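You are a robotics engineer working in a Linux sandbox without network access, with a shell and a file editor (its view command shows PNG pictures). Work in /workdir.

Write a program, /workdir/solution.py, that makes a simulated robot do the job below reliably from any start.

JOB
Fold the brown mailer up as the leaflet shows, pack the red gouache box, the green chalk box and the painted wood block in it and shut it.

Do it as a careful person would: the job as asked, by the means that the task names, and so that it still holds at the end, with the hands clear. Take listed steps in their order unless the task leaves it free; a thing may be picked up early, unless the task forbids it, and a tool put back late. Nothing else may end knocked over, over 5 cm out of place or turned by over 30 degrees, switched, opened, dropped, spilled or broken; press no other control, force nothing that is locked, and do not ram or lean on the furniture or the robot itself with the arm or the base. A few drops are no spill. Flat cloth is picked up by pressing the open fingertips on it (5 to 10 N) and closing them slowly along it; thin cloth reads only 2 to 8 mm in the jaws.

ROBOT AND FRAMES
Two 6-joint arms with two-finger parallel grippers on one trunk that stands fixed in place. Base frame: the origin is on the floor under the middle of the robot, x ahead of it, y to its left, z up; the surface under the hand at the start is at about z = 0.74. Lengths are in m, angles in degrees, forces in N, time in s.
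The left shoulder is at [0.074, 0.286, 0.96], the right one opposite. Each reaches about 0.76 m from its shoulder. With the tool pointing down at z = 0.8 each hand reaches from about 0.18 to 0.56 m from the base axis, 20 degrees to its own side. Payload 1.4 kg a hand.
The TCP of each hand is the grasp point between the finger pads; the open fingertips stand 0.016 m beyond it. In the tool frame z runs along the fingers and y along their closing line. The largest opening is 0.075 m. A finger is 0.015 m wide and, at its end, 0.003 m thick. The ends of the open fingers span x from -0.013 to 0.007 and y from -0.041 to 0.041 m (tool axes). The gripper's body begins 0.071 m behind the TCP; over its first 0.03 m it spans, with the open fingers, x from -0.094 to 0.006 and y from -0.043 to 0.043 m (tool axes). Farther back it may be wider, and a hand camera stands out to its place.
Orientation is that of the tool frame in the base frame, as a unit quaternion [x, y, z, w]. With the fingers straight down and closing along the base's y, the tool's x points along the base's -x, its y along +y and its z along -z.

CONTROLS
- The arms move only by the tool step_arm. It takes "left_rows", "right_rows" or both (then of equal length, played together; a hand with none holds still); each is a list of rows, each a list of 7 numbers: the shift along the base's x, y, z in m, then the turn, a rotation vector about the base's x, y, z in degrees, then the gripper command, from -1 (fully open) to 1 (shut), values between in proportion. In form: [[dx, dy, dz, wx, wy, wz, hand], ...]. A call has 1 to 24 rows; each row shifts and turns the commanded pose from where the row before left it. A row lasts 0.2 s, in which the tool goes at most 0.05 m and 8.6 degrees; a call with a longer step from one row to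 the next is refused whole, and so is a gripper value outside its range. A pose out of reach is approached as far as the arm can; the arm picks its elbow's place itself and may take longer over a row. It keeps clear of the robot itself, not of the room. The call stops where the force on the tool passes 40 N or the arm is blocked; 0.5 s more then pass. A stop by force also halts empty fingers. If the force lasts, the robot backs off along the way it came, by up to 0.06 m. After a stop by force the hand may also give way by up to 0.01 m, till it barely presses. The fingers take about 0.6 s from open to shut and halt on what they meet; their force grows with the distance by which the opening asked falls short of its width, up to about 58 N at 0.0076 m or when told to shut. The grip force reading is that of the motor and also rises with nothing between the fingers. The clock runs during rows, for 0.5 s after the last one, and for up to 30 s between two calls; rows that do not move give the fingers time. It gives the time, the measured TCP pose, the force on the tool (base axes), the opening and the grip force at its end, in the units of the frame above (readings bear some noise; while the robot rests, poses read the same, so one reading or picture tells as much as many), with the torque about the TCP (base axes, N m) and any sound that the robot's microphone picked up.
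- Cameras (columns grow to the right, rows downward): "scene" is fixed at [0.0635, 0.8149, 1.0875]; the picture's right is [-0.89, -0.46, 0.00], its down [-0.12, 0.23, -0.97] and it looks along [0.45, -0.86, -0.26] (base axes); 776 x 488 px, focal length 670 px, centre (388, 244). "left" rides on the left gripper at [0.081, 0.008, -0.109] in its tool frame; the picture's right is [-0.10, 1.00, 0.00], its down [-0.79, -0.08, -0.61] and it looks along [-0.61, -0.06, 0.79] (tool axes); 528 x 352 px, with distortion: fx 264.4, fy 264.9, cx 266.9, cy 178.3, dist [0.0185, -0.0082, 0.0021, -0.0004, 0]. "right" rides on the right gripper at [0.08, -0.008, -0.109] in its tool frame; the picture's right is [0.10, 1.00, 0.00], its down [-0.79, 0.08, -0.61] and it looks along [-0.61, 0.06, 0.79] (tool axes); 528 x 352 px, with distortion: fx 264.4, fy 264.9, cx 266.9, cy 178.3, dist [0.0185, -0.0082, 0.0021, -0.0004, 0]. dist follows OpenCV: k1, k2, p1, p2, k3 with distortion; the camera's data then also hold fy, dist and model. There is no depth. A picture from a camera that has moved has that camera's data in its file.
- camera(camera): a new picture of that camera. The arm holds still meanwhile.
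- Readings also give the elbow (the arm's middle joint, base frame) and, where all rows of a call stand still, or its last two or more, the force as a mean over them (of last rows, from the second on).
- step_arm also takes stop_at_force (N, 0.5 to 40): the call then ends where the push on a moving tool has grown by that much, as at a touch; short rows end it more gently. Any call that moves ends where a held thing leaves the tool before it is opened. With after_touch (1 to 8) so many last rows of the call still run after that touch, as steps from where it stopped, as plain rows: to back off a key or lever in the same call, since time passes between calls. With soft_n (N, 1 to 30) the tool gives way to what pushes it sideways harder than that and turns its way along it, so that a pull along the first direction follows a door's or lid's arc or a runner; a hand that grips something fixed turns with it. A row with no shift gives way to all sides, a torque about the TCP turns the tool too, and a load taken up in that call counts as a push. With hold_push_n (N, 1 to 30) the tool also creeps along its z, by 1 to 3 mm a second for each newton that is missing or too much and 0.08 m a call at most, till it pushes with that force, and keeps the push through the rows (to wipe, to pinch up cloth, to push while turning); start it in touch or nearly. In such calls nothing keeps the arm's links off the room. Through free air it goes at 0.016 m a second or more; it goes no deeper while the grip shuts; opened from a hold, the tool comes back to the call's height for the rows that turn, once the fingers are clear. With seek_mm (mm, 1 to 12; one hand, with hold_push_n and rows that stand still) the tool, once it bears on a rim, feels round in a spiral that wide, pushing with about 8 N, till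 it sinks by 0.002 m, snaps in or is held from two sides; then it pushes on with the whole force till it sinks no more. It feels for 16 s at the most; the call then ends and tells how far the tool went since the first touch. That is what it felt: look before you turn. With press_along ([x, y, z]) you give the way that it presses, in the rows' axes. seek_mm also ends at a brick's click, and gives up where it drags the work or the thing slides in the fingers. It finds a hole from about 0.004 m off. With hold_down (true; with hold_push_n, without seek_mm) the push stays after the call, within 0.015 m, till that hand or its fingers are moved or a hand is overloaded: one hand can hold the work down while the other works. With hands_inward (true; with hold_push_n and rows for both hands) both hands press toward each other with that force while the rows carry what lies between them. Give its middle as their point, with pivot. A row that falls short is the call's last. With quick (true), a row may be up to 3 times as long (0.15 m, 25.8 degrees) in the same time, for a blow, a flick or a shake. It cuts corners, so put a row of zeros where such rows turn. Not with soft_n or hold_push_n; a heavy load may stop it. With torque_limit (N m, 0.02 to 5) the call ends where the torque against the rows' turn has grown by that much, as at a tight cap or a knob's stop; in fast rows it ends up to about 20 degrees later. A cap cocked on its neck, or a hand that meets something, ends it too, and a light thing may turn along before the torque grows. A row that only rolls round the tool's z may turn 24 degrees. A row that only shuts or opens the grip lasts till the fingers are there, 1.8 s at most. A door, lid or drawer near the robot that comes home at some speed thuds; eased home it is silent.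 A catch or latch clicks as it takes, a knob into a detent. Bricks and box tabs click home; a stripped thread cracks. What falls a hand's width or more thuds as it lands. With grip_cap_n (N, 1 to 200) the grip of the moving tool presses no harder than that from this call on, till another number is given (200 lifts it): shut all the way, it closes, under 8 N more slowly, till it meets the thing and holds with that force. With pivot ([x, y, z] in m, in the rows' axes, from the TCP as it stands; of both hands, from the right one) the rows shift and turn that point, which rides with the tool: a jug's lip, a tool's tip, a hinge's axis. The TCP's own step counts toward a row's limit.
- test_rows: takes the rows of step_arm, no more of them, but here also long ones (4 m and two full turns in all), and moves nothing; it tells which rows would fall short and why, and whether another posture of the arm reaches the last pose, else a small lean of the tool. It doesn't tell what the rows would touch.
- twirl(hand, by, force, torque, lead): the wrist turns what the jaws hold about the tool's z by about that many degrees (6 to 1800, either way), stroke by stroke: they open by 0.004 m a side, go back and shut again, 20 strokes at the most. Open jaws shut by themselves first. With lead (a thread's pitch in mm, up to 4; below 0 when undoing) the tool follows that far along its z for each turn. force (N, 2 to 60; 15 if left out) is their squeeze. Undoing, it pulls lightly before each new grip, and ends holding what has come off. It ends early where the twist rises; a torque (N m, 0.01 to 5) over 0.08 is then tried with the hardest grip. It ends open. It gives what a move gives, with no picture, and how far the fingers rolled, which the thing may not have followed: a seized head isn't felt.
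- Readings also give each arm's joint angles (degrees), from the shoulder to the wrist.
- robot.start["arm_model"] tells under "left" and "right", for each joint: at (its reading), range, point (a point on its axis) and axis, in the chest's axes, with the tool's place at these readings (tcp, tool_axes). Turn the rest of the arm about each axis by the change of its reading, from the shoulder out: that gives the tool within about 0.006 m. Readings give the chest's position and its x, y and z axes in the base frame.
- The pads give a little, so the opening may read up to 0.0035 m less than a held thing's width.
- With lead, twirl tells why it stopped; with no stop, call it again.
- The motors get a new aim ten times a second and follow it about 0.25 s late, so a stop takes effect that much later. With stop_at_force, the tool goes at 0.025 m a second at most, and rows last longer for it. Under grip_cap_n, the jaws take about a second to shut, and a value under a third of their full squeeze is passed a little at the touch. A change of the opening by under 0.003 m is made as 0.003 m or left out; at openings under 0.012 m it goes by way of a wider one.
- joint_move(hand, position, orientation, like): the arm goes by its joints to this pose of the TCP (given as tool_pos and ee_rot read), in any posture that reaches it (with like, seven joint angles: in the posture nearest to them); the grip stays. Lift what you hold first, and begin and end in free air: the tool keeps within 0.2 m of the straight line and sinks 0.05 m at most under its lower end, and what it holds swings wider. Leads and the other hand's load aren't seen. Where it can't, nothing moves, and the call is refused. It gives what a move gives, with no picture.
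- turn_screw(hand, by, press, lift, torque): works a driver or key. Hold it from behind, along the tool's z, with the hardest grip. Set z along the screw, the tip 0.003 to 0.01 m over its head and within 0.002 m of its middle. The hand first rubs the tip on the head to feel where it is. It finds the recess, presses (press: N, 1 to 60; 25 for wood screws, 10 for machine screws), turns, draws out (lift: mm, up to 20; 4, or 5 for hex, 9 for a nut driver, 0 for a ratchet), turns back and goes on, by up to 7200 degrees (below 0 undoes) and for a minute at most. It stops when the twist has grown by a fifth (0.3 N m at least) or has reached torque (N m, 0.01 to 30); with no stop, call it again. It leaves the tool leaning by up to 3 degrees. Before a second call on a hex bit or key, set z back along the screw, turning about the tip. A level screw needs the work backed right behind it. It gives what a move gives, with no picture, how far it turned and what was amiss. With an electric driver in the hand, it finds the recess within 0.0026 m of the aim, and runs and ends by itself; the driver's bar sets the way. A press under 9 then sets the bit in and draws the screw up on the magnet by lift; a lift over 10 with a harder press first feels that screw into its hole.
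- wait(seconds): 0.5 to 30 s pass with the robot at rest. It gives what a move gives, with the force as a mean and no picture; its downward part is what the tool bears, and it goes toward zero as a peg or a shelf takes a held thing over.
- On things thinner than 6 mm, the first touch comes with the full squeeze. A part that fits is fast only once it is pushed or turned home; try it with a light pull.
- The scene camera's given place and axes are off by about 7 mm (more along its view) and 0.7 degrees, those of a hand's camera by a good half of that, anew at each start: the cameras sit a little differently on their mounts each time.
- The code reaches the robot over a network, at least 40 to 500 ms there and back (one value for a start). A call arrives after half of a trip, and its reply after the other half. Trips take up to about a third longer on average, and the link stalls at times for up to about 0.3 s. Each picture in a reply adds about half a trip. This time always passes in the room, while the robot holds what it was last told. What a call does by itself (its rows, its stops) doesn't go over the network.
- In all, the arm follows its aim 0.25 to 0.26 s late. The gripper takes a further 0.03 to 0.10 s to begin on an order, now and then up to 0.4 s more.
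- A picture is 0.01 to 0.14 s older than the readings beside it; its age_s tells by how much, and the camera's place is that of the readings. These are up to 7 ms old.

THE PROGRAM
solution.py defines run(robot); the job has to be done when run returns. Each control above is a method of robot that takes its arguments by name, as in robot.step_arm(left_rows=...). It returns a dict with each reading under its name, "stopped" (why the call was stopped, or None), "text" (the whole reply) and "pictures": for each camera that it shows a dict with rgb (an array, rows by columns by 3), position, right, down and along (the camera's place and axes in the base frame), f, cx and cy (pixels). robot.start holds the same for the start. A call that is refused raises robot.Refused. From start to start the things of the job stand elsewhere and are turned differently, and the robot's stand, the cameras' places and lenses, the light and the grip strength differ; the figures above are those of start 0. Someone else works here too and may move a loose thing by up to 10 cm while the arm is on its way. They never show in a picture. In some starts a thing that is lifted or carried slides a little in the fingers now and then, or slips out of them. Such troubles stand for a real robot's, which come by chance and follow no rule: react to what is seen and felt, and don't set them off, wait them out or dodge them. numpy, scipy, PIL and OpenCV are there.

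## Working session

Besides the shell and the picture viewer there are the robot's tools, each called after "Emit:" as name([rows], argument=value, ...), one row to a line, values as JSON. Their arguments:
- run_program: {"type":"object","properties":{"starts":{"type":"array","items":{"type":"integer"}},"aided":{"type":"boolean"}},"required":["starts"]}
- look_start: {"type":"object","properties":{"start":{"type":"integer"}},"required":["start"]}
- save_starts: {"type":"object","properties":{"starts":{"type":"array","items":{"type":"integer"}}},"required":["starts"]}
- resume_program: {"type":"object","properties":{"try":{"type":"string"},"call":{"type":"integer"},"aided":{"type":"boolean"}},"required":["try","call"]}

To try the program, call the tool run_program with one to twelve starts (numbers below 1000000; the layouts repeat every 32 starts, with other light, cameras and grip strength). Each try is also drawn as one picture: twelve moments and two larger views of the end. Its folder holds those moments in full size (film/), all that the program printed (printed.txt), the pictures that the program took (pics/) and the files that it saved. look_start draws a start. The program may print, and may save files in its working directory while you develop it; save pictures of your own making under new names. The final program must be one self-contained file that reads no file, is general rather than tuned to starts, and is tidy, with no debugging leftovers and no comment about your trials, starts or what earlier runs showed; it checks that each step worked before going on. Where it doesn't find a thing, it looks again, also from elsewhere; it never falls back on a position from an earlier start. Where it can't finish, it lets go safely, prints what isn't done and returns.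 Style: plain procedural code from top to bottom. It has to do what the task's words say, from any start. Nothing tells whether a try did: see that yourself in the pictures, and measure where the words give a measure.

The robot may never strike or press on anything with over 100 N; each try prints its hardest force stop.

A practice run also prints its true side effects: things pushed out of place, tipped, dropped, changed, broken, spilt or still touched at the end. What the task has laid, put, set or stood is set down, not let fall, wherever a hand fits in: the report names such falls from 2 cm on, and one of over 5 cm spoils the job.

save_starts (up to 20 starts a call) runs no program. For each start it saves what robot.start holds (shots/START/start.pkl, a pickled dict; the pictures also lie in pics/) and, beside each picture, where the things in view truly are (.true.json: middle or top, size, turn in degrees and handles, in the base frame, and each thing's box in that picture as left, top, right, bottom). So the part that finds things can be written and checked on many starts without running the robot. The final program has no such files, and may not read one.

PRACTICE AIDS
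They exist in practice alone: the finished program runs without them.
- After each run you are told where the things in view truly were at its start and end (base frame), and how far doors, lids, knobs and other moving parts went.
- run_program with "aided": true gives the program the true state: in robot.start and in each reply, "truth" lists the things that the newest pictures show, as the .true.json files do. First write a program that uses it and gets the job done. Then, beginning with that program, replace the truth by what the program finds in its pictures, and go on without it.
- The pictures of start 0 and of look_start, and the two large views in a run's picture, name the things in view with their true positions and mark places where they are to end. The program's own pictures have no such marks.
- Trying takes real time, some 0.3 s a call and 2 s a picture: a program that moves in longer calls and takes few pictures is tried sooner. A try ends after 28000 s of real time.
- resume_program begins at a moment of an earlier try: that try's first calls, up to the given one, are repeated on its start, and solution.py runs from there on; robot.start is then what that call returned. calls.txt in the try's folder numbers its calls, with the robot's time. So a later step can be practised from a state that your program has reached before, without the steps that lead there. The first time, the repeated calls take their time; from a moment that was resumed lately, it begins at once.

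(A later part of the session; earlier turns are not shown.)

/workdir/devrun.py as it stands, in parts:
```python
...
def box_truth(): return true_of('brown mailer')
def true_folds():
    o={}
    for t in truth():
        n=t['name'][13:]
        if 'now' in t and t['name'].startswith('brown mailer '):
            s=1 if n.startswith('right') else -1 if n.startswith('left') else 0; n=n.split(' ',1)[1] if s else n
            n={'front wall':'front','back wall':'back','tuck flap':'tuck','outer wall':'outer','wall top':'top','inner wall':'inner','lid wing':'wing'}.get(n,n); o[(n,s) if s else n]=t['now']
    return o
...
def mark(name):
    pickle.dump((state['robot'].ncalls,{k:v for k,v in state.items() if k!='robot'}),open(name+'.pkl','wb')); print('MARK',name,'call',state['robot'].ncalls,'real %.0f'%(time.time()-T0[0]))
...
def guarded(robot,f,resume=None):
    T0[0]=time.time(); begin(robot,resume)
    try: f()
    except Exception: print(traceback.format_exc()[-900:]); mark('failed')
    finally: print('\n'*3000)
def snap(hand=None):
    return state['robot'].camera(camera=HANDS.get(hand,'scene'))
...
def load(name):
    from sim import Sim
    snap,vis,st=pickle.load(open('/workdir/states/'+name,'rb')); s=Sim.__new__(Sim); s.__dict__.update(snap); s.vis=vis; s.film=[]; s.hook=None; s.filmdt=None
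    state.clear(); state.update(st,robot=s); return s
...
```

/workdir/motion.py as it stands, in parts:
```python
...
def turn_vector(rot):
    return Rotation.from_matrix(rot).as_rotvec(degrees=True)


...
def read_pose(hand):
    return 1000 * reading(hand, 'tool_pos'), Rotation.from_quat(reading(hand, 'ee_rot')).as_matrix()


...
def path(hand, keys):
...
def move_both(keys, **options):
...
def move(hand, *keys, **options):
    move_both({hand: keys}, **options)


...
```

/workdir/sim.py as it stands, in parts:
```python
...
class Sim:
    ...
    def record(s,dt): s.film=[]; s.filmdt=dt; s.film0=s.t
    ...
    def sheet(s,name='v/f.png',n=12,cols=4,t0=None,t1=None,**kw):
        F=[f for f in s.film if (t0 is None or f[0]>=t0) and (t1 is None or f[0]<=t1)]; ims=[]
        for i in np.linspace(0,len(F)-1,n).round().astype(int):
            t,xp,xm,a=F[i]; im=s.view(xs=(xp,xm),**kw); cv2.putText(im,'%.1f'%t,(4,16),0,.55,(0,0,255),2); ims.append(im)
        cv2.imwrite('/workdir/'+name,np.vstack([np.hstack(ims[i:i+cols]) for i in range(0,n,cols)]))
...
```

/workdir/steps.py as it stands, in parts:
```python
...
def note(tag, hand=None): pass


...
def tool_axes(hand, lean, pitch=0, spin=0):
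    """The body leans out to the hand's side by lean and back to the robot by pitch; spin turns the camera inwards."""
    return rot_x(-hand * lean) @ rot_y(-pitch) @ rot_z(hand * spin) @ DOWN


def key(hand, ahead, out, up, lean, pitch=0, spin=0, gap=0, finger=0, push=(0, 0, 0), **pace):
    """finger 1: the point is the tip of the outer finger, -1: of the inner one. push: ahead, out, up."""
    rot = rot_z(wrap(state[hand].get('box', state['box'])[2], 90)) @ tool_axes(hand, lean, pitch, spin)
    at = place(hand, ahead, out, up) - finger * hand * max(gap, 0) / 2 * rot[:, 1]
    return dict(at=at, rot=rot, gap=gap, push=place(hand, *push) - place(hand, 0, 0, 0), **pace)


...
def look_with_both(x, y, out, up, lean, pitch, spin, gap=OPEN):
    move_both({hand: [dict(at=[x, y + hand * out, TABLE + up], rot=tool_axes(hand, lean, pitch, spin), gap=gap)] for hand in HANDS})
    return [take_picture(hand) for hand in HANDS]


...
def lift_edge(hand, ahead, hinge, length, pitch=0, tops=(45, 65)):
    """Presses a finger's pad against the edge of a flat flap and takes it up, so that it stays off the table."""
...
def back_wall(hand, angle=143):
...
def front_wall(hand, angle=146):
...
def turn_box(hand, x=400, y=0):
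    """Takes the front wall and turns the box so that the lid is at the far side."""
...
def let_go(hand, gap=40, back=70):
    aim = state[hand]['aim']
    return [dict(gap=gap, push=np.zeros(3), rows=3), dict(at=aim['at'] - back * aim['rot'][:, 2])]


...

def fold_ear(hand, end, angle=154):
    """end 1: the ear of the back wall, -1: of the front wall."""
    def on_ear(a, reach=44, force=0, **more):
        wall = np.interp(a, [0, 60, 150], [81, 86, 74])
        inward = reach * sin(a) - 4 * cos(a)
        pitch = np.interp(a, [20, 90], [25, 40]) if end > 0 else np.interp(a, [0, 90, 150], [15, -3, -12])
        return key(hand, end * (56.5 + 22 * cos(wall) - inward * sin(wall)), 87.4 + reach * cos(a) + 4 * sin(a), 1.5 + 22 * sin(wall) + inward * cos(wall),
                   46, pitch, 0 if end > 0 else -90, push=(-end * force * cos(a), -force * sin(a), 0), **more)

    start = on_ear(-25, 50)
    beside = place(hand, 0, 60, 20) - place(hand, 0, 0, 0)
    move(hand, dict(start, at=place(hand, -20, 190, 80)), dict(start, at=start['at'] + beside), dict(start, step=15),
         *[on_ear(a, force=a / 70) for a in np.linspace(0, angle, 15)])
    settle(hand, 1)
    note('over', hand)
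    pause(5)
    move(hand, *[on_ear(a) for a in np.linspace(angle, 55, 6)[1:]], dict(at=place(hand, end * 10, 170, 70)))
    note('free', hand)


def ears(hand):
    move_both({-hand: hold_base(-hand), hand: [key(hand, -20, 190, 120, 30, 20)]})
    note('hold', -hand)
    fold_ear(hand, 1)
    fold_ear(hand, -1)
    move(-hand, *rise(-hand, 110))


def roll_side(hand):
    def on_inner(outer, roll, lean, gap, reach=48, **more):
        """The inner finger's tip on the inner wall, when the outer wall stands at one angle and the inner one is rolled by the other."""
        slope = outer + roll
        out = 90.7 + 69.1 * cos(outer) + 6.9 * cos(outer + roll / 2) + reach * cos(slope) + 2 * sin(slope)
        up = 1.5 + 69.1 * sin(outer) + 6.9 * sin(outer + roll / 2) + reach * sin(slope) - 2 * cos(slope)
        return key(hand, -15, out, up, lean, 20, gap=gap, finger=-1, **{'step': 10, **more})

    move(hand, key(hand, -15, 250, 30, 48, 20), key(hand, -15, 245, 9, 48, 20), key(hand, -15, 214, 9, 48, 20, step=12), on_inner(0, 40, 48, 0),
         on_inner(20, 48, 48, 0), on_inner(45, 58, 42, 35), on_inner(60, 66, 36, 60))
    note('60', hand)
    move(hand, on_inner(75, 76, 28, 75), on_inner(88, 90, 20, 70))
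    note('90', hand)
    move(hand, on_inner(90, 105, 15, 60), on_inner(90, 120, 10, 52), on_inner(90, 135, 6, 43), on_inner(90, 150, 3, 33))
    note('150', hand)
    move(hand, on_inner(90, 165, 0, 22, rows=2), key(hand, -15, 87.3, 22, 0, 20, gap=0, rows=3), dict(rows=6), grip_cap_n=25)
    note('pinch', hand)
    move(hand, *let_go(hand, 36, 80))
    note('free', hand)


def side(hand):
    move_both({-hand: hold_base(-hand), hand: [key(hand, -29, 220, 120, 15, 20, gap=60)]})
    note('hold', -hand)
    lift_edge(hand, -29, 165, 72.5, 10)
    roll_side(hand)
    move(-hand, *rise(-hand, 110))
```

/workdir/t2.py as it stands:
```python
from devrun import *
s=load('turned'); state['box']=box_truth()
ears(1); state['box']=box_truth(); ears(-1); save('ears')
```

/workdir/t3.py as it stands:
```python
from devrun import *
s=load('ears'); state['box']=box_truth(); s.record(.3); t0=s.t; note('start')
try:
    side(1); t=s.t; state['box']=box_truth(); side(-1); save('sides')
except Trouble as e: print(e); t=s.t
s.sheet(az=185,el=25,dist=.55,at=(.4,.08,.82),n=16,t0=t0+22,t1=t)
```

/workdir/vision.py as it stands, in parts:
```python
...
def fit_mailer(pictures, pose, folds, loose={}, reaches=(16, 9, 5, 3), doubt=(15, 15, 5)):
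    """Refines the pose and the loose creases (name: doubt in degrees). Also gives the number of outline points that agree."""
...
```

```bash
cd /workdir && python3 - <<'E'
s=open('steps.py').read()
a=s.index("    move(hand, key(hand, -15, 250, 30, 48, 20)"); b=s.index("def side(hand)")
s=s[:a]+'''    move(hand, key(hand, -15, 250, 30, 48, 20), key(hand, -15, 245, 9, 48, 20), key(hand, -15, 205, 9, 48, 20, step=12), on_inner(0, 45, 48, 0),
         on_inner(20, 48, 48, 0), on_inner(45, 58, 42, 30), on_inner(60, 66, 36, 55))
    note('60', hand)
    move(hand, on_inner(75, 76, 28, 70), on_inner(86, 90, 18, 70, 42))
    note('90', hand)
    move(hand, on_inner(87, 105, 12, 66, 45), on_inner(87, 120, 8, 62, 48), on_inner(87, 135, 4, 54, 51))
    note('135', hand)
    move(hand, on_inner(87, 150, 2, 42, 53), on_inner(87, 162, 0, 30, 54, rows=2))
    note('162', hand)
    move(hand, key(hand, -15, 87.3, 19, 0, 20, gap=0, rows=4), dict(rows=6), grip_cap_n=25)
    note('pinch', hand)
    move(hand, *let_go(hand, 30, 80))
    note('free', hand)


'''+s[b:]
s=s.replace("def on_inner(outer, roll, lean, gap, reach=48,","def on_inner(outer, roll, lean, gap, reach=40,")
s=s.replace("lift_edge(hand, -29, 165, 72.5, 10)","lift_edge(hand, -29, 165, 72.5, 10, (48, 75))")
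s=s.replace("def fold_ear(hand, end, angle=154):","def fold_ear(hand, end):").replace('''    """end 1: the ear of the back wall, -1: of the front wall."""
''','''    """end 1: the ear of the back wall, -1: of the front wall."""
    angle = 148 if end > 0 else 142

''')
s+='''

def look_at_box(loose):
    x, y, _ = state['box']
    pictures = look_with_both(x - 70, y, 150, 170, 10, 15, -50, 0)
    state['box'], state['folds'], state['agree'] = fit_mailer(pictures, state['box'], state['folds'], loose)
    return pictures
'''
open('steps.py','w').write(s)
E
python3 t2.py | grep free; python3 t3.py
```

```text
 48 147 free   l e(1,2,1) w0 F(0,0,0) g0 B=79 lbe=84 box(2,0,-1)  {lf-1|lbe 3}
 53 164 free   l e(3,2,2) w1 F(0,0,0) g0 F=80 lfe=86  {lf-1|lfe 3 lf1|lfe 0}
 61 187 free   r e(2,2,1) w0 F(0,0,0) g0 B=79 rbe=75 rW=0 box(4,1,1)  {rf1|rW 1 rf1|rbe 4 rf-1|rbe 4 rf1|base 8 rf-1|base 5}
 66 204 free   r e(3,2,2) w1 F(0,0,0) g0 F=80 rfe=88  {rf1|rfe 3 rf-1|rfe 3}
 67 206 start  F=80 B=79 T=18 rbe=75 rfe=88 lbe=84 lfe=86  {lf1|base 28 lf-1|base 2}
 69 212 hold   r e(-1,-1,2) w0 F(-3,2,26) g0  {rf1|base 14 rf-1|base 14}
 71 220 top    l e(-1,-5,1) w1 F(0,4,3) g60 lt=21 lI=30  {lf1|table 15 lf1|lI 8 lf-1|lI 1}
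 74 231 top    l e(0,-8,-6) w2 F(-1,1,1) g60 lt=40 lI=40 box(2,0,0)  {lf1|lI 9 lf1|table 19}
 75 233 set    l e(0,4,0) w1 F(0,0,0) g60 lt=14 lI=14  {lf1|lI 1}
 77 239 60     l e(1,2,0) w1 F(-1,1,0) g55 lO=61 lt=35 lI=31  {lf-1|lI 2}
 78 241 90     l e(1,1,2) w0 F(0,1,2) g70 lbe=89 lfe=89 lO=87 lt=47 lI=40  {lf-1|lI 2}
 79 242 135    l e(3,-5,7) w1 F(0,0,3) g54 lt=59 lI=67  {lf-1|lI 3}
 80 244 162    l e(3,-3,17) w1 F(-3,2,10) g30 lO=89 lt=50 lI=100  {lf-1|lI 9 lf1|lO 8}
 81 246 pinch  l e(3,-3,18) w1 F(-8,4,18) g18 lI=116  {lf1|lO 14 lf-1|lI 26}
 82 248 free   l e(4,-1,5) w1 F(0,0,0) g30 lbe=84 lfe=86 lO=51 lt=29 lI=62 box(2,1,0)  {lf1|lO 10 lf-1|lI 23}
 84 253 hold   l e(-1,0,2) w1 F(-4,4,30) g0 lO=44 lt=40 lI=74  {lf1|lI 1 lbody|lI 3 lf1|base 28 lf-1|base 2}
 86 261 top    r e(-4,-5,0) w1 F(-1,4,3) g60 rt=21 rI=28 box(3,0,-1)  {lf1|lI 1 lbody|lI 3 rf-1|table 20 rf-1|rI 10 rf1|rI 2}
 89 271 top    r e(-5,-6,-7) w2 F(2,2,1) g60 rt=39 rI=40 box(3,-1,-2)  {lf1|lI 1 rf-1|rI 14 lbody|lI 3 rf-1|table 25}
 90 273 set    r e(0,4,0) w1 F(0,0,0) g60 rt=14 rI=14  {lbody|lI 3 lf1|lI 1 rf-1|rI 2}
 92 279 60     r e(-5,0,-1) w1 F(-1,1,1) g55 rbe=77 rO=49 rt=44 rI=40 box(3,-2,-2)  {lbody|lI 3 lf1|lI 1 rf1|rI 2 rf-1|rI 0}
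 93 281 90     r e(-4,14,0) w3 F(0,0,0) g70 rbe=80 rO=58 rt=21 rI=20  {lbody|lI 3 rf1|rI 3 lf1|lI 1 rf-1|rt 10}
 94 283 135    r e(-1,28,6) w6 F(-3,5,7) g54 rt=34 rI=29 lO=43  {lbody|lI 3 rf-1|rt 9 lf1|lI 1 rf-1|rO 2 rbody|rI 17}
 95 284 162    r e(-1,31,22) w7 F(1,5,16) g35 F=77 B=78 rfe=81 rO=61 rt=36  {lbody|lI 3 rbody|rI 47 rf-1|rt 22 lf1|lI 1 rf1|rfe 14 rf1|rI 34 rf-1|rI 1}
 96 287 pinch  r e(-1,25,26) w5 F(0,4,16) g34  {lbody|lI 3 lf1|lI 1 rbody|rI 40 rf1|rfe 13 rf1|rI 19 rf-1|rt 22}
 97 289 free   r e(6,9,4) w3 F(0,1,0) g30 F=80 rfe=88 rO=58 rt=34 box(3,-3,-3)  {lbody|lI 2 lf1|lI 1 rbody|rI 28 rf1|rfe 9 rf1|rI 22 rf-1|rt 20 rf-1|rI 2}
```

```bash
cd /workdir && cat > t3.py <<'E'
from devrun import *
s=load('ears'); state['box']=box_truth(); s.record(.2); t0=s.t; note('start')
try:
    side(-1); t=s.t
except Trouble as e: print(e); t=s.t
s.sheet(az=180,el=8,dist=.42,at=(.4,-.13,.81),n=12,t0=t0+28.5,t1=t-3)
E
python3 t3.py | tail -7
```

```text
 74 230 set    r e(0,4,0) w1 F(0,0,0) g60 rt=13 rI=13  {rf-1|rI 2}
 76 236 60     r e(-5,0,-1) w1 F(-1,1,1) g55 rbe=78 rO=53 rt=41 rI=37  {rf1|rI 2 rf-1|rI 0}
 77 238 90     r e(-4,-2,1) w1 F(-2,0,2) g70 B=77 rbe=84 rO=70 rt=54 rI=50  {rf1|rI 2}
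 78 239 135    r e(-3,-11,25) w2 F(-6,1,15) g55 B=81 rbe=118 rO=89 rt=35 rI=71  {rf1|rI 9 rf-1|rO 12}
 79 241 162    r e(-3,-16,40) w4 F(-8,6,24) g44 rbe=120 rfe=111 rO=94 rt=-1 rI=110 box(1,0,-2)  {rf1|rI 50 rf-1|rO 60}
 80 243 pinch  r e(-1,-21,44) w5 F(-13,2,34) g46 rfe=106 rt=9 rI=98 box(2,0,-2)  {rf1|rI 40 rf-1|rO 31}
 81 245 free   r e(15,-18,-2) w6 F(2,-2,-6) g40 B=78 rbe=97 rfe=88 rO=84 lO=9 box(-4,-3,-6) tilt9  {rf1|rI 25 rf-1|rO 25}
```

View /workdir/v/f.png

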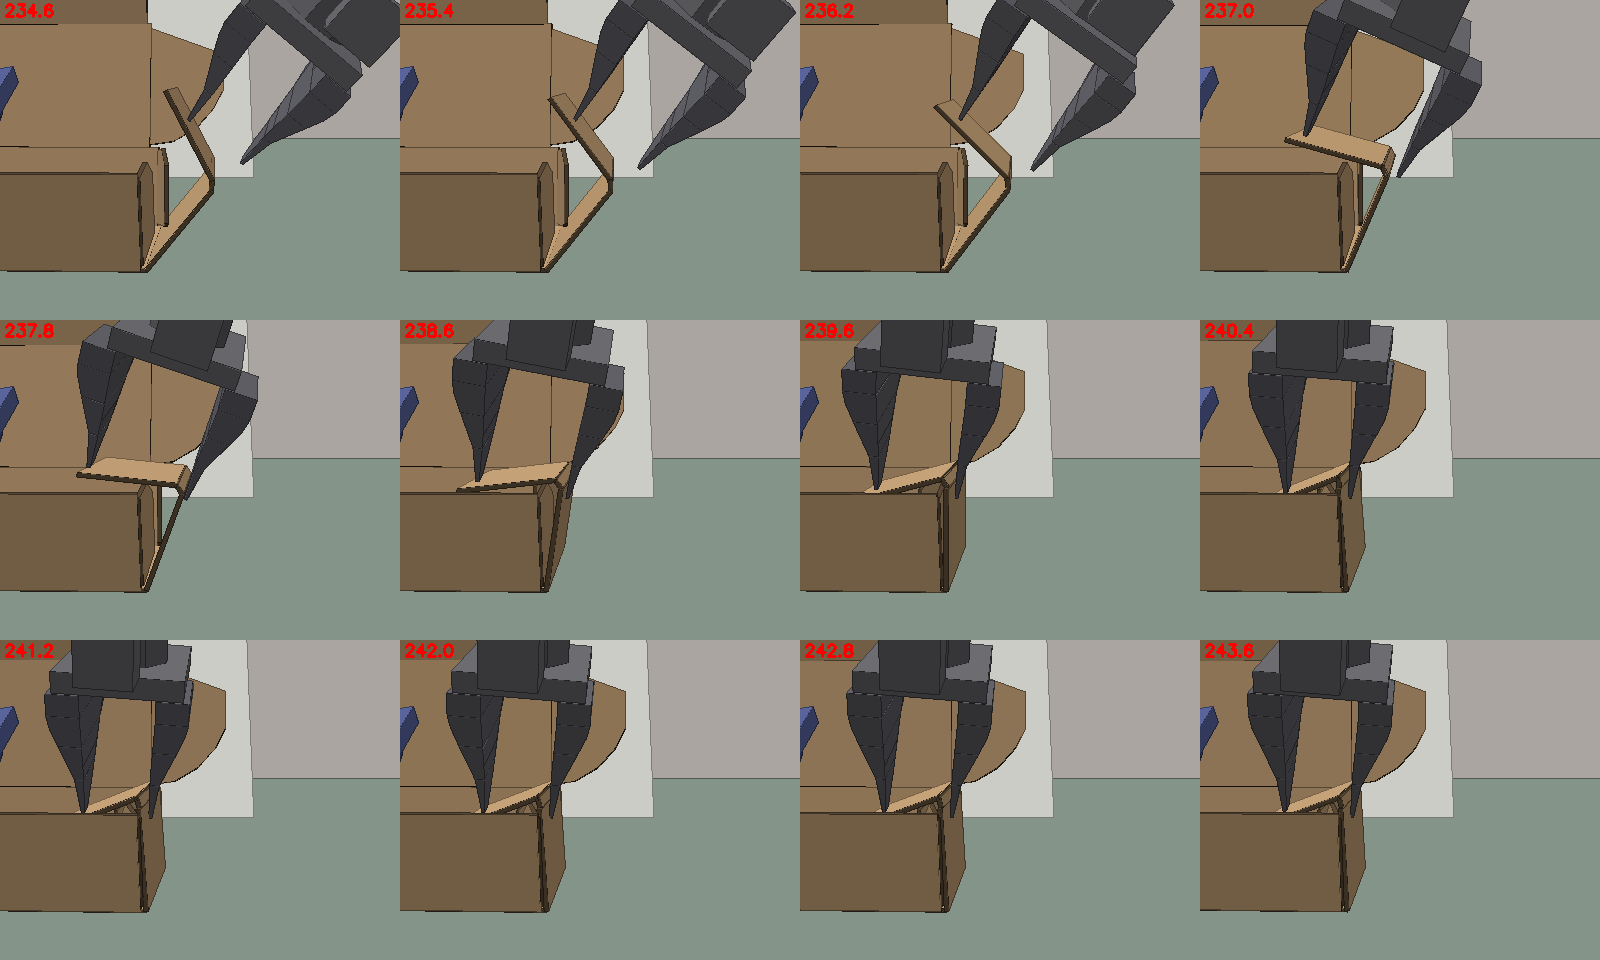

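```bash
cd /workdir && cat >> devrun.py <<'E'
def look(loose,name=None):
    pics=look_at_box(loose); T=true_folds(); note('look')
    print('      agree',state['agree'],' '.join('%s %.0f/%s'%(k if isinstance(k,str) else k[0]+'%+d'%k[1],state['folds'][k],'%.0f'%T[k] if k in T else '?') for k in loose))
    if name: pickle.dump((pics,T,box_truth(),{k:v for k,v in state.items() if k not in('robot','dev')}),open(name+'.pics','wb'))
def known():
    state['folds'].update(true_folds())
E
cat > solution.py <<'E'
import sys; sys.path.insert(0,'/workdir')
from devrun import *
def go():
    back_wall(1); mark('back'); front_wall(-1); mark('front'); turn_box(1)
    state['folds']={'front':81,'back':81,'tuck':10}; W={'front':10,'back':10}
    look(W,'walls'); mark('box'); ears(1); known(); look(W,'ears1'); ears(-1); known(); look(W,'ears2'); mark('ears'); side(1); known(); look(W,'side1'); mark('side1'); snap()
def run(robot): guarded(robot,go,('020_start15','turned'))
E
python3 - <<'E'
import sys; sys.path.insert(0,'/workdir')
from devrun import *
s=load('turned'); x,y,_=state['box']
move_both({hand: [dict(at=[x-70, y + hand * 150, TABLE + 170], rot=tool_axes(hand, 10, 15, -50), gap=0)] for hand in HANDS}); note('look',2)
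s=load('ears')
move_both({hand: [dict(at=[x-70, y + hand * 150, TABLE + 170], rot=tool_axes(hand, 10, 15, -50), gap=0)] for hand in HANDS}); note('look',2)
E
```

```text
 43 130 look   l e(0,1,1) w0 F(0,0,0) g0 r e(-1,-2,0) w1 F(0,0,0) g0 F=80 B=79 T=18 box(6,-6,0)  {}
 68 208 look   l e(0,0,1) w0 F(0,0,0) g0 r e(1,-2,0) w0 F(0,0,0) g0 rbe=75 rfe=88 lbe=84 lfe=86 box(6,2,1)  {lf1|base 28 lf-1|base 2}
```

Emit:
resume_program(try="runs/020_start15", call=69, aided=true)

```text
start 15: the program ran to its end; ended at 203 s after 32 calls; force stops 0; side effects: order box is still touched; order box front is still touched; picture: runs/027_start15/film.png
truly, at the start (base frame, m): brown mailer middle [0.4, -0.052, 0.741], turned -86.0 degrees; red gouache box middle [0.382, -0.353, 0.748], turned -162.0 degrees; brown mailer inside top [0.404, -0.051, 0.743], turned -86.0 degrees; green chalk box middle [0.55, -0.374, 0.748], turned -155.0 degrees; painted wood block middle [0.47, 0.342, 0.748], turned 14.0 degrees; brown mailer left front ear middle [0.303, 0.055, 0.741], turned to -0.0 degrees (shut 90.0, open 0.0); brown mailer left outer wall middle [0.391, 0.074, 0.741], turned to -0.0 degrees (shut 90.0, open 0.0); brown mailer left wall top middle [0.389, 0.111, 0.741], turned to 0.0 degrees (shut 90.0, open 0.0); brown mailer left inner wall middle [0.386, 0.149, 0.741], turned to 0.0 degrees (shut 90.0, open 0.0); brown mailer front wall middle [0.309, -0.058, 0.741], turned to 0.0 degrees (shut 90.0, open 0.0); brown mailer left back ear middle [0.482, 0.067, 0.741], turned to 0.0 degrees (shut 90.0, open 0.0); brown mailer right front ear middle [0.318, -0.17, 0.741], turned to -0.0 degrees (shut 90.0, open 0.0); brown mailer back wall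 middle [0.491, -0.045, 0.741], turned to -0.0 degrees (shut 90.0, open 0.0); brown mailer right outer wall middle [0.408, -0.177, 0.741], turned to -0.0 degrees (shut 90.0, open 0.0); brown mailer left lid wing middle [0.573, 0.065, 0.741], turned to 0.0 degrees (shut 90.0, open 0.0); brown mailer right wall top middle [0.411, -0.215, 0.741], turned to 0.0 degrees (shut 90.0, open 0.0)
truly, at the end (base frame, m): brown mailer middle [0.404, -0.051, 0.741], turned -2.0 degrees; red gouache box middle [0.382, -0.353, 0.748], turned -162.0 degrees; brown mailer inside top [0.404, -0.047, 0.743], turned -2.0 degrees; green chalk box middle [0.55, -0.374, 0.748], turned -155.0 degrees; painted wood block middle [0.47, 0.342, 0.748], turned 14.0 degrees; brown mailer front wall middle [0.402, -0.093, 0.773], turned to 114.4 degrees (shut 90.0, open 0.0); brown mailer back wall middle [0.407, 0.012, 0.776], turned to 79.7 degrees (shut 90.0, open 0.0); brown mailer right front ear middle [0.515, -0.098, 0.772], turned to -0.0 degrees (shut 90.0, open 0.0); brown mailer left back ear middle [0.294, 0.016, 0.774], turned to -0.6 degrees (shut 90.0, open 0.0); brown mailer left front ear middle [0.29, -0.089, 0.772], turned to 0.0 degrees (shut 90.0, open 0.0); brown mailer left outer wall middle [0.279, -0.046, 0.742], turned to 0.0 degrees (shut 90.0, open 0.0); brown mailer lid middle [0.407, 0.027, 0.864], turned to 1.0 degrees (shut 90.0, open 0.0); brown mailer right back ear middle [0.519, 0.007, 0.774], turned to -0.6 degrees (shut 90.0, open 0.0); brown mailer right outer wall middle [0.529, -0.056, 0.742], turned to 0.0 degrees (shut 90.0, open 0.0); brown mailer left lid wing middle [0.302, 0.031, 0.863], turned to 0.1 degrees (shut 90.0, open 0.0); brown mailer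 left wall top middle [0.241, -0.044, 0.742], turned to -0.0 degrees (shut 90.0, open 0.0)
truly, parts that move: brown mailer left front ear turns from 90 (shut) to 0 (open) degrees: -0 at the start, -0 to -0 on the way, 0 at the end; brown mailer left outer wall turns from 90 (shut) to 0 (open) degrees: -0 at the start, -0 to 0.7 on the way, 0 at the end; brown mailer left wall top turns from 90 (shut) to 0 (open) degrees: 0 at the start, 0 to 0 on the way, -0 at the end; brown mailer left inner wall turns from 90 (shut) to 0 (open) degrees: 0 at the start, 0 to 0 on the way, -0 at the end; brown mailer front wall turns from 90 (shut) to 0 (open) degrees: 0 at the start, 0 to 114.4 on the way, 114.4 at the end; brown mailer left back ear turns from 90 (shut) to 0 (open) degrees: 0 at the start, -11.8 to 0 on the way, -0.6 at the end; brown mailer right front ear turns from 90 (shut) to 0 (open) degrees: -0 at the start, -0 to -0 on the way, -0 at the end; brown mailer back wall turns from 90 (shut) to 0 (open) degrees: -0 at the start, -0 to 140.7 on the way, 79.7 at the end
```

```bash
cd /workdir && ./last 200
```

```text
/workdir/runs/027_start15
 72 109 top    r e(-4,-29,-10) w5 F(-4,2,0) g60 F=7 box(-2,-4,0)
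 75 119 top    r e(-1,3,-8) w1 F(-4,8,1) g60 F=62
 76 121 set    r e(-3,6,-6) w1 F(4,-1,0) g60 F=29
 80 137 top    l e(1,4,-10) w1 F(1,7,-1) g60 T=34
 83 148 top    l e(1,-6,-8) w2 F(-2,4,0) g60 T=74
 84 150 set    l e(-1,3,-5) w1 F(3,0,-1) g60 T=35
 85 154 hold   r e(-3,1,-3) w1 F(-3,1,22) g0 F=15 box(-1,0,0)
 86 159 pinch  l e(-2,0,-2) w2 F(2,2,-1) g8
 87 163 up     l e(-1,8,-6) w2 F(-2,3,-4) g2 T=-10 Lid=7 B=76 tilt2
 89 169 let go l e(2,-2,3) w1 F(0,-1,-1) g40 F=13 T=8 B=34 Lid=1
 90 173 under  l e(2,2,-2) w1 F(-3,2,0) g0 B=63 Lid=3 rW=2 box(1,0,-1)
 93 179 over   l e(-1,6,-2) w2 F(-3,10,2) g0 B=140 Lid=1 rbe=-10 lbe=-10
 96 186 free   l e(-1,1,-3) w0 F(0,0,-2) g0 B=80 lbe=-1 rbe=-1
MARK back call 97 real 469
 99 197 hold   l e(0,0,-3) w1 F(2,-1,19) g0 F=22
35, -0.0335, 0.7567]
left_ee_rot: [-0.006, 0.998, -0.027, 0.065]
left_contact_force: [1.4, -1.3, 18.9]
left_moment: [0.08, 0.01, -0.01]
left_finger_gap: 0.0
left_gripper_force: 41.3
left_joint angles: [42.3, 56.9, 0.0, 71.1, 44.5, 92.7, 42.8]
left_elbow: [0.2381, 0.138, 1.1041]
right_tool_pos: [0.4129, -0.101, 0.7896]
right_ee_rot: [-0.028, 0.948, 0.318, -0.005]
right_contact_force: [-3.0, -4.4, 2.2]
right_moment: [0.02, 0.02, 0.07]
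right_finger_gap: 0.0
right_gripper_force: 44.7
right_joint angles: [14.2, 44.0, 0.0, 97.4, 30.0, 53.8, 13.6]
right_elbow: [0.2569, -0.2501, 1.1501]
right hand out of reach, approached as far as the arm can: row 11 (row 11: the arm would meet the other arm; short by 0.004 m and 0.0 degrees)
right joints allow a turn about the tool's z of: [100.0, 0.0]
chest position: [-0.0002, -0.0, 0.96]
chest axes: [[1.0, 0.0, 0.0003], [0.0, 1.0, 0.0], [-0.0003, 0.0, 1.0]]
MARK failed call 101 real 524
```

```bash
cd /workdir
cat > solution.py <<'E'
import sys; sys.path.insert(0,'/workdir')
from devrun import *
import re
def go():
    r=state['robot'].r; out=[]
    move(-1,dict(at=[380,-330,900],rot=tool_axes(-1,0,20),gap=0))
    for L in [(0,10,0,0),(12,0,0,0),(10,20,0,0),(45,0,0,0),(10,20,0,60),(20,10,-90,0)]:
        move(1,dict(at=[390,20,830],rot=tool_axes(1,*L[:3]),gap=L[3]),dict(rows=3))
        for R in [(-16,10,0),(0,20,0),(26,0,0),(45,0,0),(46,40,0),(46,-12,-90),(10,10,-90)]:
            for dx,dz in [(0,0),(0,35),(-60,35),(60,35),(0,120)]:
                p0,R0=state[-1]['command']; Rt=tool_axes(-1,*R); p=np.array([390+dx,-230,830+dz])-16*Rt[:,2]
                rows=[[*((p-p0)/1000),*turn_vector(Rt@R0.T),1]]+[[0,.012,0,0,0,0,1]]*23
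                t=r.test_rows(right_rows=[list(map(float,x)) for x in rows])['text']
                out.append((L,R,dx,dz,state[1]['command'],read_pose(1),p,Rt,t))
    pickle.dump(out,open('guard.pkl','wb')); print(out[0][-1]); print(out[12][-1])
def run(robot): guarded(robot,go)
E
```

```text
(no output)
```

Emit:
run_program(starts=[15])

```text
start 15: the program ran to its end; ended at 39 s after 217 calls; force stops 0; side effects: none; picture: runs/028_start15/film.png
truly, at the start (base frame, m): brown mailer middle [0.4, -0.052, 0.741], turned -86.0 degrees; red gouache box middle [0.382, -0.353, 0.748], turned -162.0 degrees; brown mailer inside top [0.404, -0.051, 0.743], turned -86.0 degrees; green chalk box middle [0.55, -0.374, 0.748], turned -155.0 degrees; painted wood block middle [0.47, 0.342, 0.748], turned 14.0 degrees; brown mailer left front ear middle [0.303, 0.055, 0.741], turned to -0.0 degrees (shut 90.0, open 0.0); brown mailer left outer wall middle [0.391, 0.074, 0.741], turned to -0.0 degrees (shut 90.0, open 0.0); brown mailer left wall top middle [0.389, 0.111, 0.741], turned to 0.0 degrees (shut 90.0, open 0.0); brown mailer left inner wall middle [0.386, 0.149, 0.741], turned to 0.0 degrees (shut 90.0, open 0.0); brown mailer front wall middle [0.309, -0.058, 0.741], turned to 0.0 degrees (shut 90.0, open 0.0); brown mailer left back ear middle [0.482, 0.067, 0.741], turned to 0.0 degrees (shut 90.0, open 0.0); brown mailer right front ear middle [0.318, -0.17, 0.741], turned to -0.0 degrees (shut 90.0, open 0.0); brown mailer back wall middle [0.491, -0.045, 0.741], turned to -0.0 degrees (shut 90.0, open 0.0); brown mailer right outer wall middle [0.408, -0.177, 0.741], turned to -0.0 degrees (shut 90.0, open 0.0);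 brown mailer left lid wing middle [0.573, 0.065, 0.741], turned to 0.0 degrees (shut 90.0, open 0.0); brown mailer right wall top middle [0.411, -0.215, 0.741], turned to 0.0 degrees (shut 90.0, open 0.0)
truly, at the end (base frame, m): brown mailer middle [0.4, -0.052, 0.741], turned -86.0 degrees; red gouache box middle [0.382, -0.353, 0.748], turned -162.0 degrees; brown mailer inside top [0.404, -0.051, 0.743], turned -86.0 degrees; green chalk box middle [0.55, -0.374, 0.748], turned -155.0 degrees; painted wood block middle [0.47, 0.342, 0.748], turned 14.0 degrees; brown mailer left outer wall middle [0.391, 0.074, 0.741], turned to -0.0 degrees (shut 90.0, open 0.0); brown mailer left wall top middle [0.389, 0.111, 0.741], turned to 0.0 degrees (shut 90.0, open 0.0); brown mailer left front ear middle [0.303, 0.055, 0.741], turned to -0.0 degrees (shut 90.0, open 0.0); brown mailer left back ear middle [0.482, 0.067, 0.741], turned to 0.0 degrees (shut 90.0, open 0.0); brown mailer front wall middle [0.309, -0.058, 0.741], turned to 0.0 degrees (shut 90.0, open 0.0); brown mailer back wall middle [0.491, -0.045, 0.741], turned to -0.0 degrees (shut 90.0, open 0.0); brown mailer left inner wall middle [0.386, 0.149, 0.741], turned to 0.0 degrees (shut 90.0, open 0.0); brown mailer right inner wall middle [0.413, -0.252, 0.741], turned to 0.0 degrees (shut 90.0, open 0.0); brown mailer left lid wing middle [0.573, 0.065, 0.741], turned to 0.0 degrees (shut 90.0, open 0.0); brown mailer right wall top middle [0.411, -0.215, 0.741], turned to 0.0 degrees (shut 90.0, open 0.0); brown mailer lid middle [0.58, -0.039, 0.741], turned to -0.0 degrees (shut 90.0, open 0.0)
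truly, parts that move: brown mailer left front ear turns from 90 (shut) to 0 (open) degrees: -0 at the start, -0 to -0 on the way, -0 at the end; brown mailer left outer wall turns from 90 (shut) to 0 (open) degrees: -0 at the start, -0 to -0 on the way, -0 at the end; brown mailer left wall top turns from 90 (shut) to 0 (open) degrees: 0 at the start, 0 to 0 on the way, 0 at the end; brown mailer left inner wall turns from 90 (shut) to 0 (open) degrees: 0 at the start, 0 to 0 on the way, 0 at the end; brown mailer front wall turns from 90 (shut) to 0 (open) degrees: 0 at the start, 0 to 0 on the way, 0 at the end; brown mailer left back ear turns from 90 (shut) to 0 (open) degrees: 0 at the start, 0 to 0 on the way, 0 at the end; brown mailer right front ear turns from 90 (shut) to 0 (open) degrees: -0 at the start, -0 to -0 on the way, -0 at the end; brown mailer back wall turns from 90 (shut) to 0 (open) degrees: -0 at the start, -0 to -0 on the way, -0 at the end
```

```bash
cd /workdir && ./last 700
```

```text
/workdir/runs/028_start15
right hand would fall short: row 6, 7, 8, 9, 10, 11, 12, 13, 14, 15, 16, 17, 18, 19, 20, 21, 22, 23, 24 (row 6: the arm would meet the other arm; short by 0.008 m and 0.0 degrees; no clear posture reaches the last pose from here)
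right hand would fall short: row 18, 19, 20, 21, 22, 23, 24 (row 18: the arm would meet the other arm; short by 0.012 m and 0.0 degrees; no clear posture reaches the last pose from here; it does with the tool turned by [21.0, -19.0, -9.0] degrees about the base axes)
```

```bash
cd /workdir && ls && wc -l *.py
```

```text
__pycache__
acts.py
avg.py
cal1.py
cal10.py
cal2.py
cal3.py
cal4.py
cal5.py
cal6.py
cal7.py
cal8.py
cal9.py
cal_obs.pkl
col.py
dev.py
devrun.py
dry.py
env.py
fing.py
fing2.py
fit0.py
geo.py
k1.py
kin0.py
lag.py
last
loc.py
motion.py
pics
plot.py
rect.py
runs
sheet.py
shots
sim.py
solution.py
start0
states
steps.py
t1.py
t2.py
t3.py
t4.py
t5.py
v
vision.py
    62 acts.py
    22 avg.py
    37 cal1.py
    15 cal10.py
    31 cal2.py
    34 cal3.py
    18 cal4.py
    13 cal5.py
    22 cal6.py
    31 cal7.py
     8 cal8.py
    59 cal9.py
    11 col.py
   144 dev.py
    97 devrun.py
     9 dry.py
    16 env.py
    18 fing.py
    41 fing2.py
    46 fit0.py
    18 geo.py
    14 k1.py
    15 kin0.py
    12 lag.py
    49 loc.py
   176 motion.py
     9 plot.py
    19 rect.py
    12 sheet.py
   224 sim.py
    16 solution.py
   313 steps.py
     7 t1.py
     3 t2.py
     6 t3.py
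     6 t4.py
    10 t5.py
   286 vision.py
  1929 total
```

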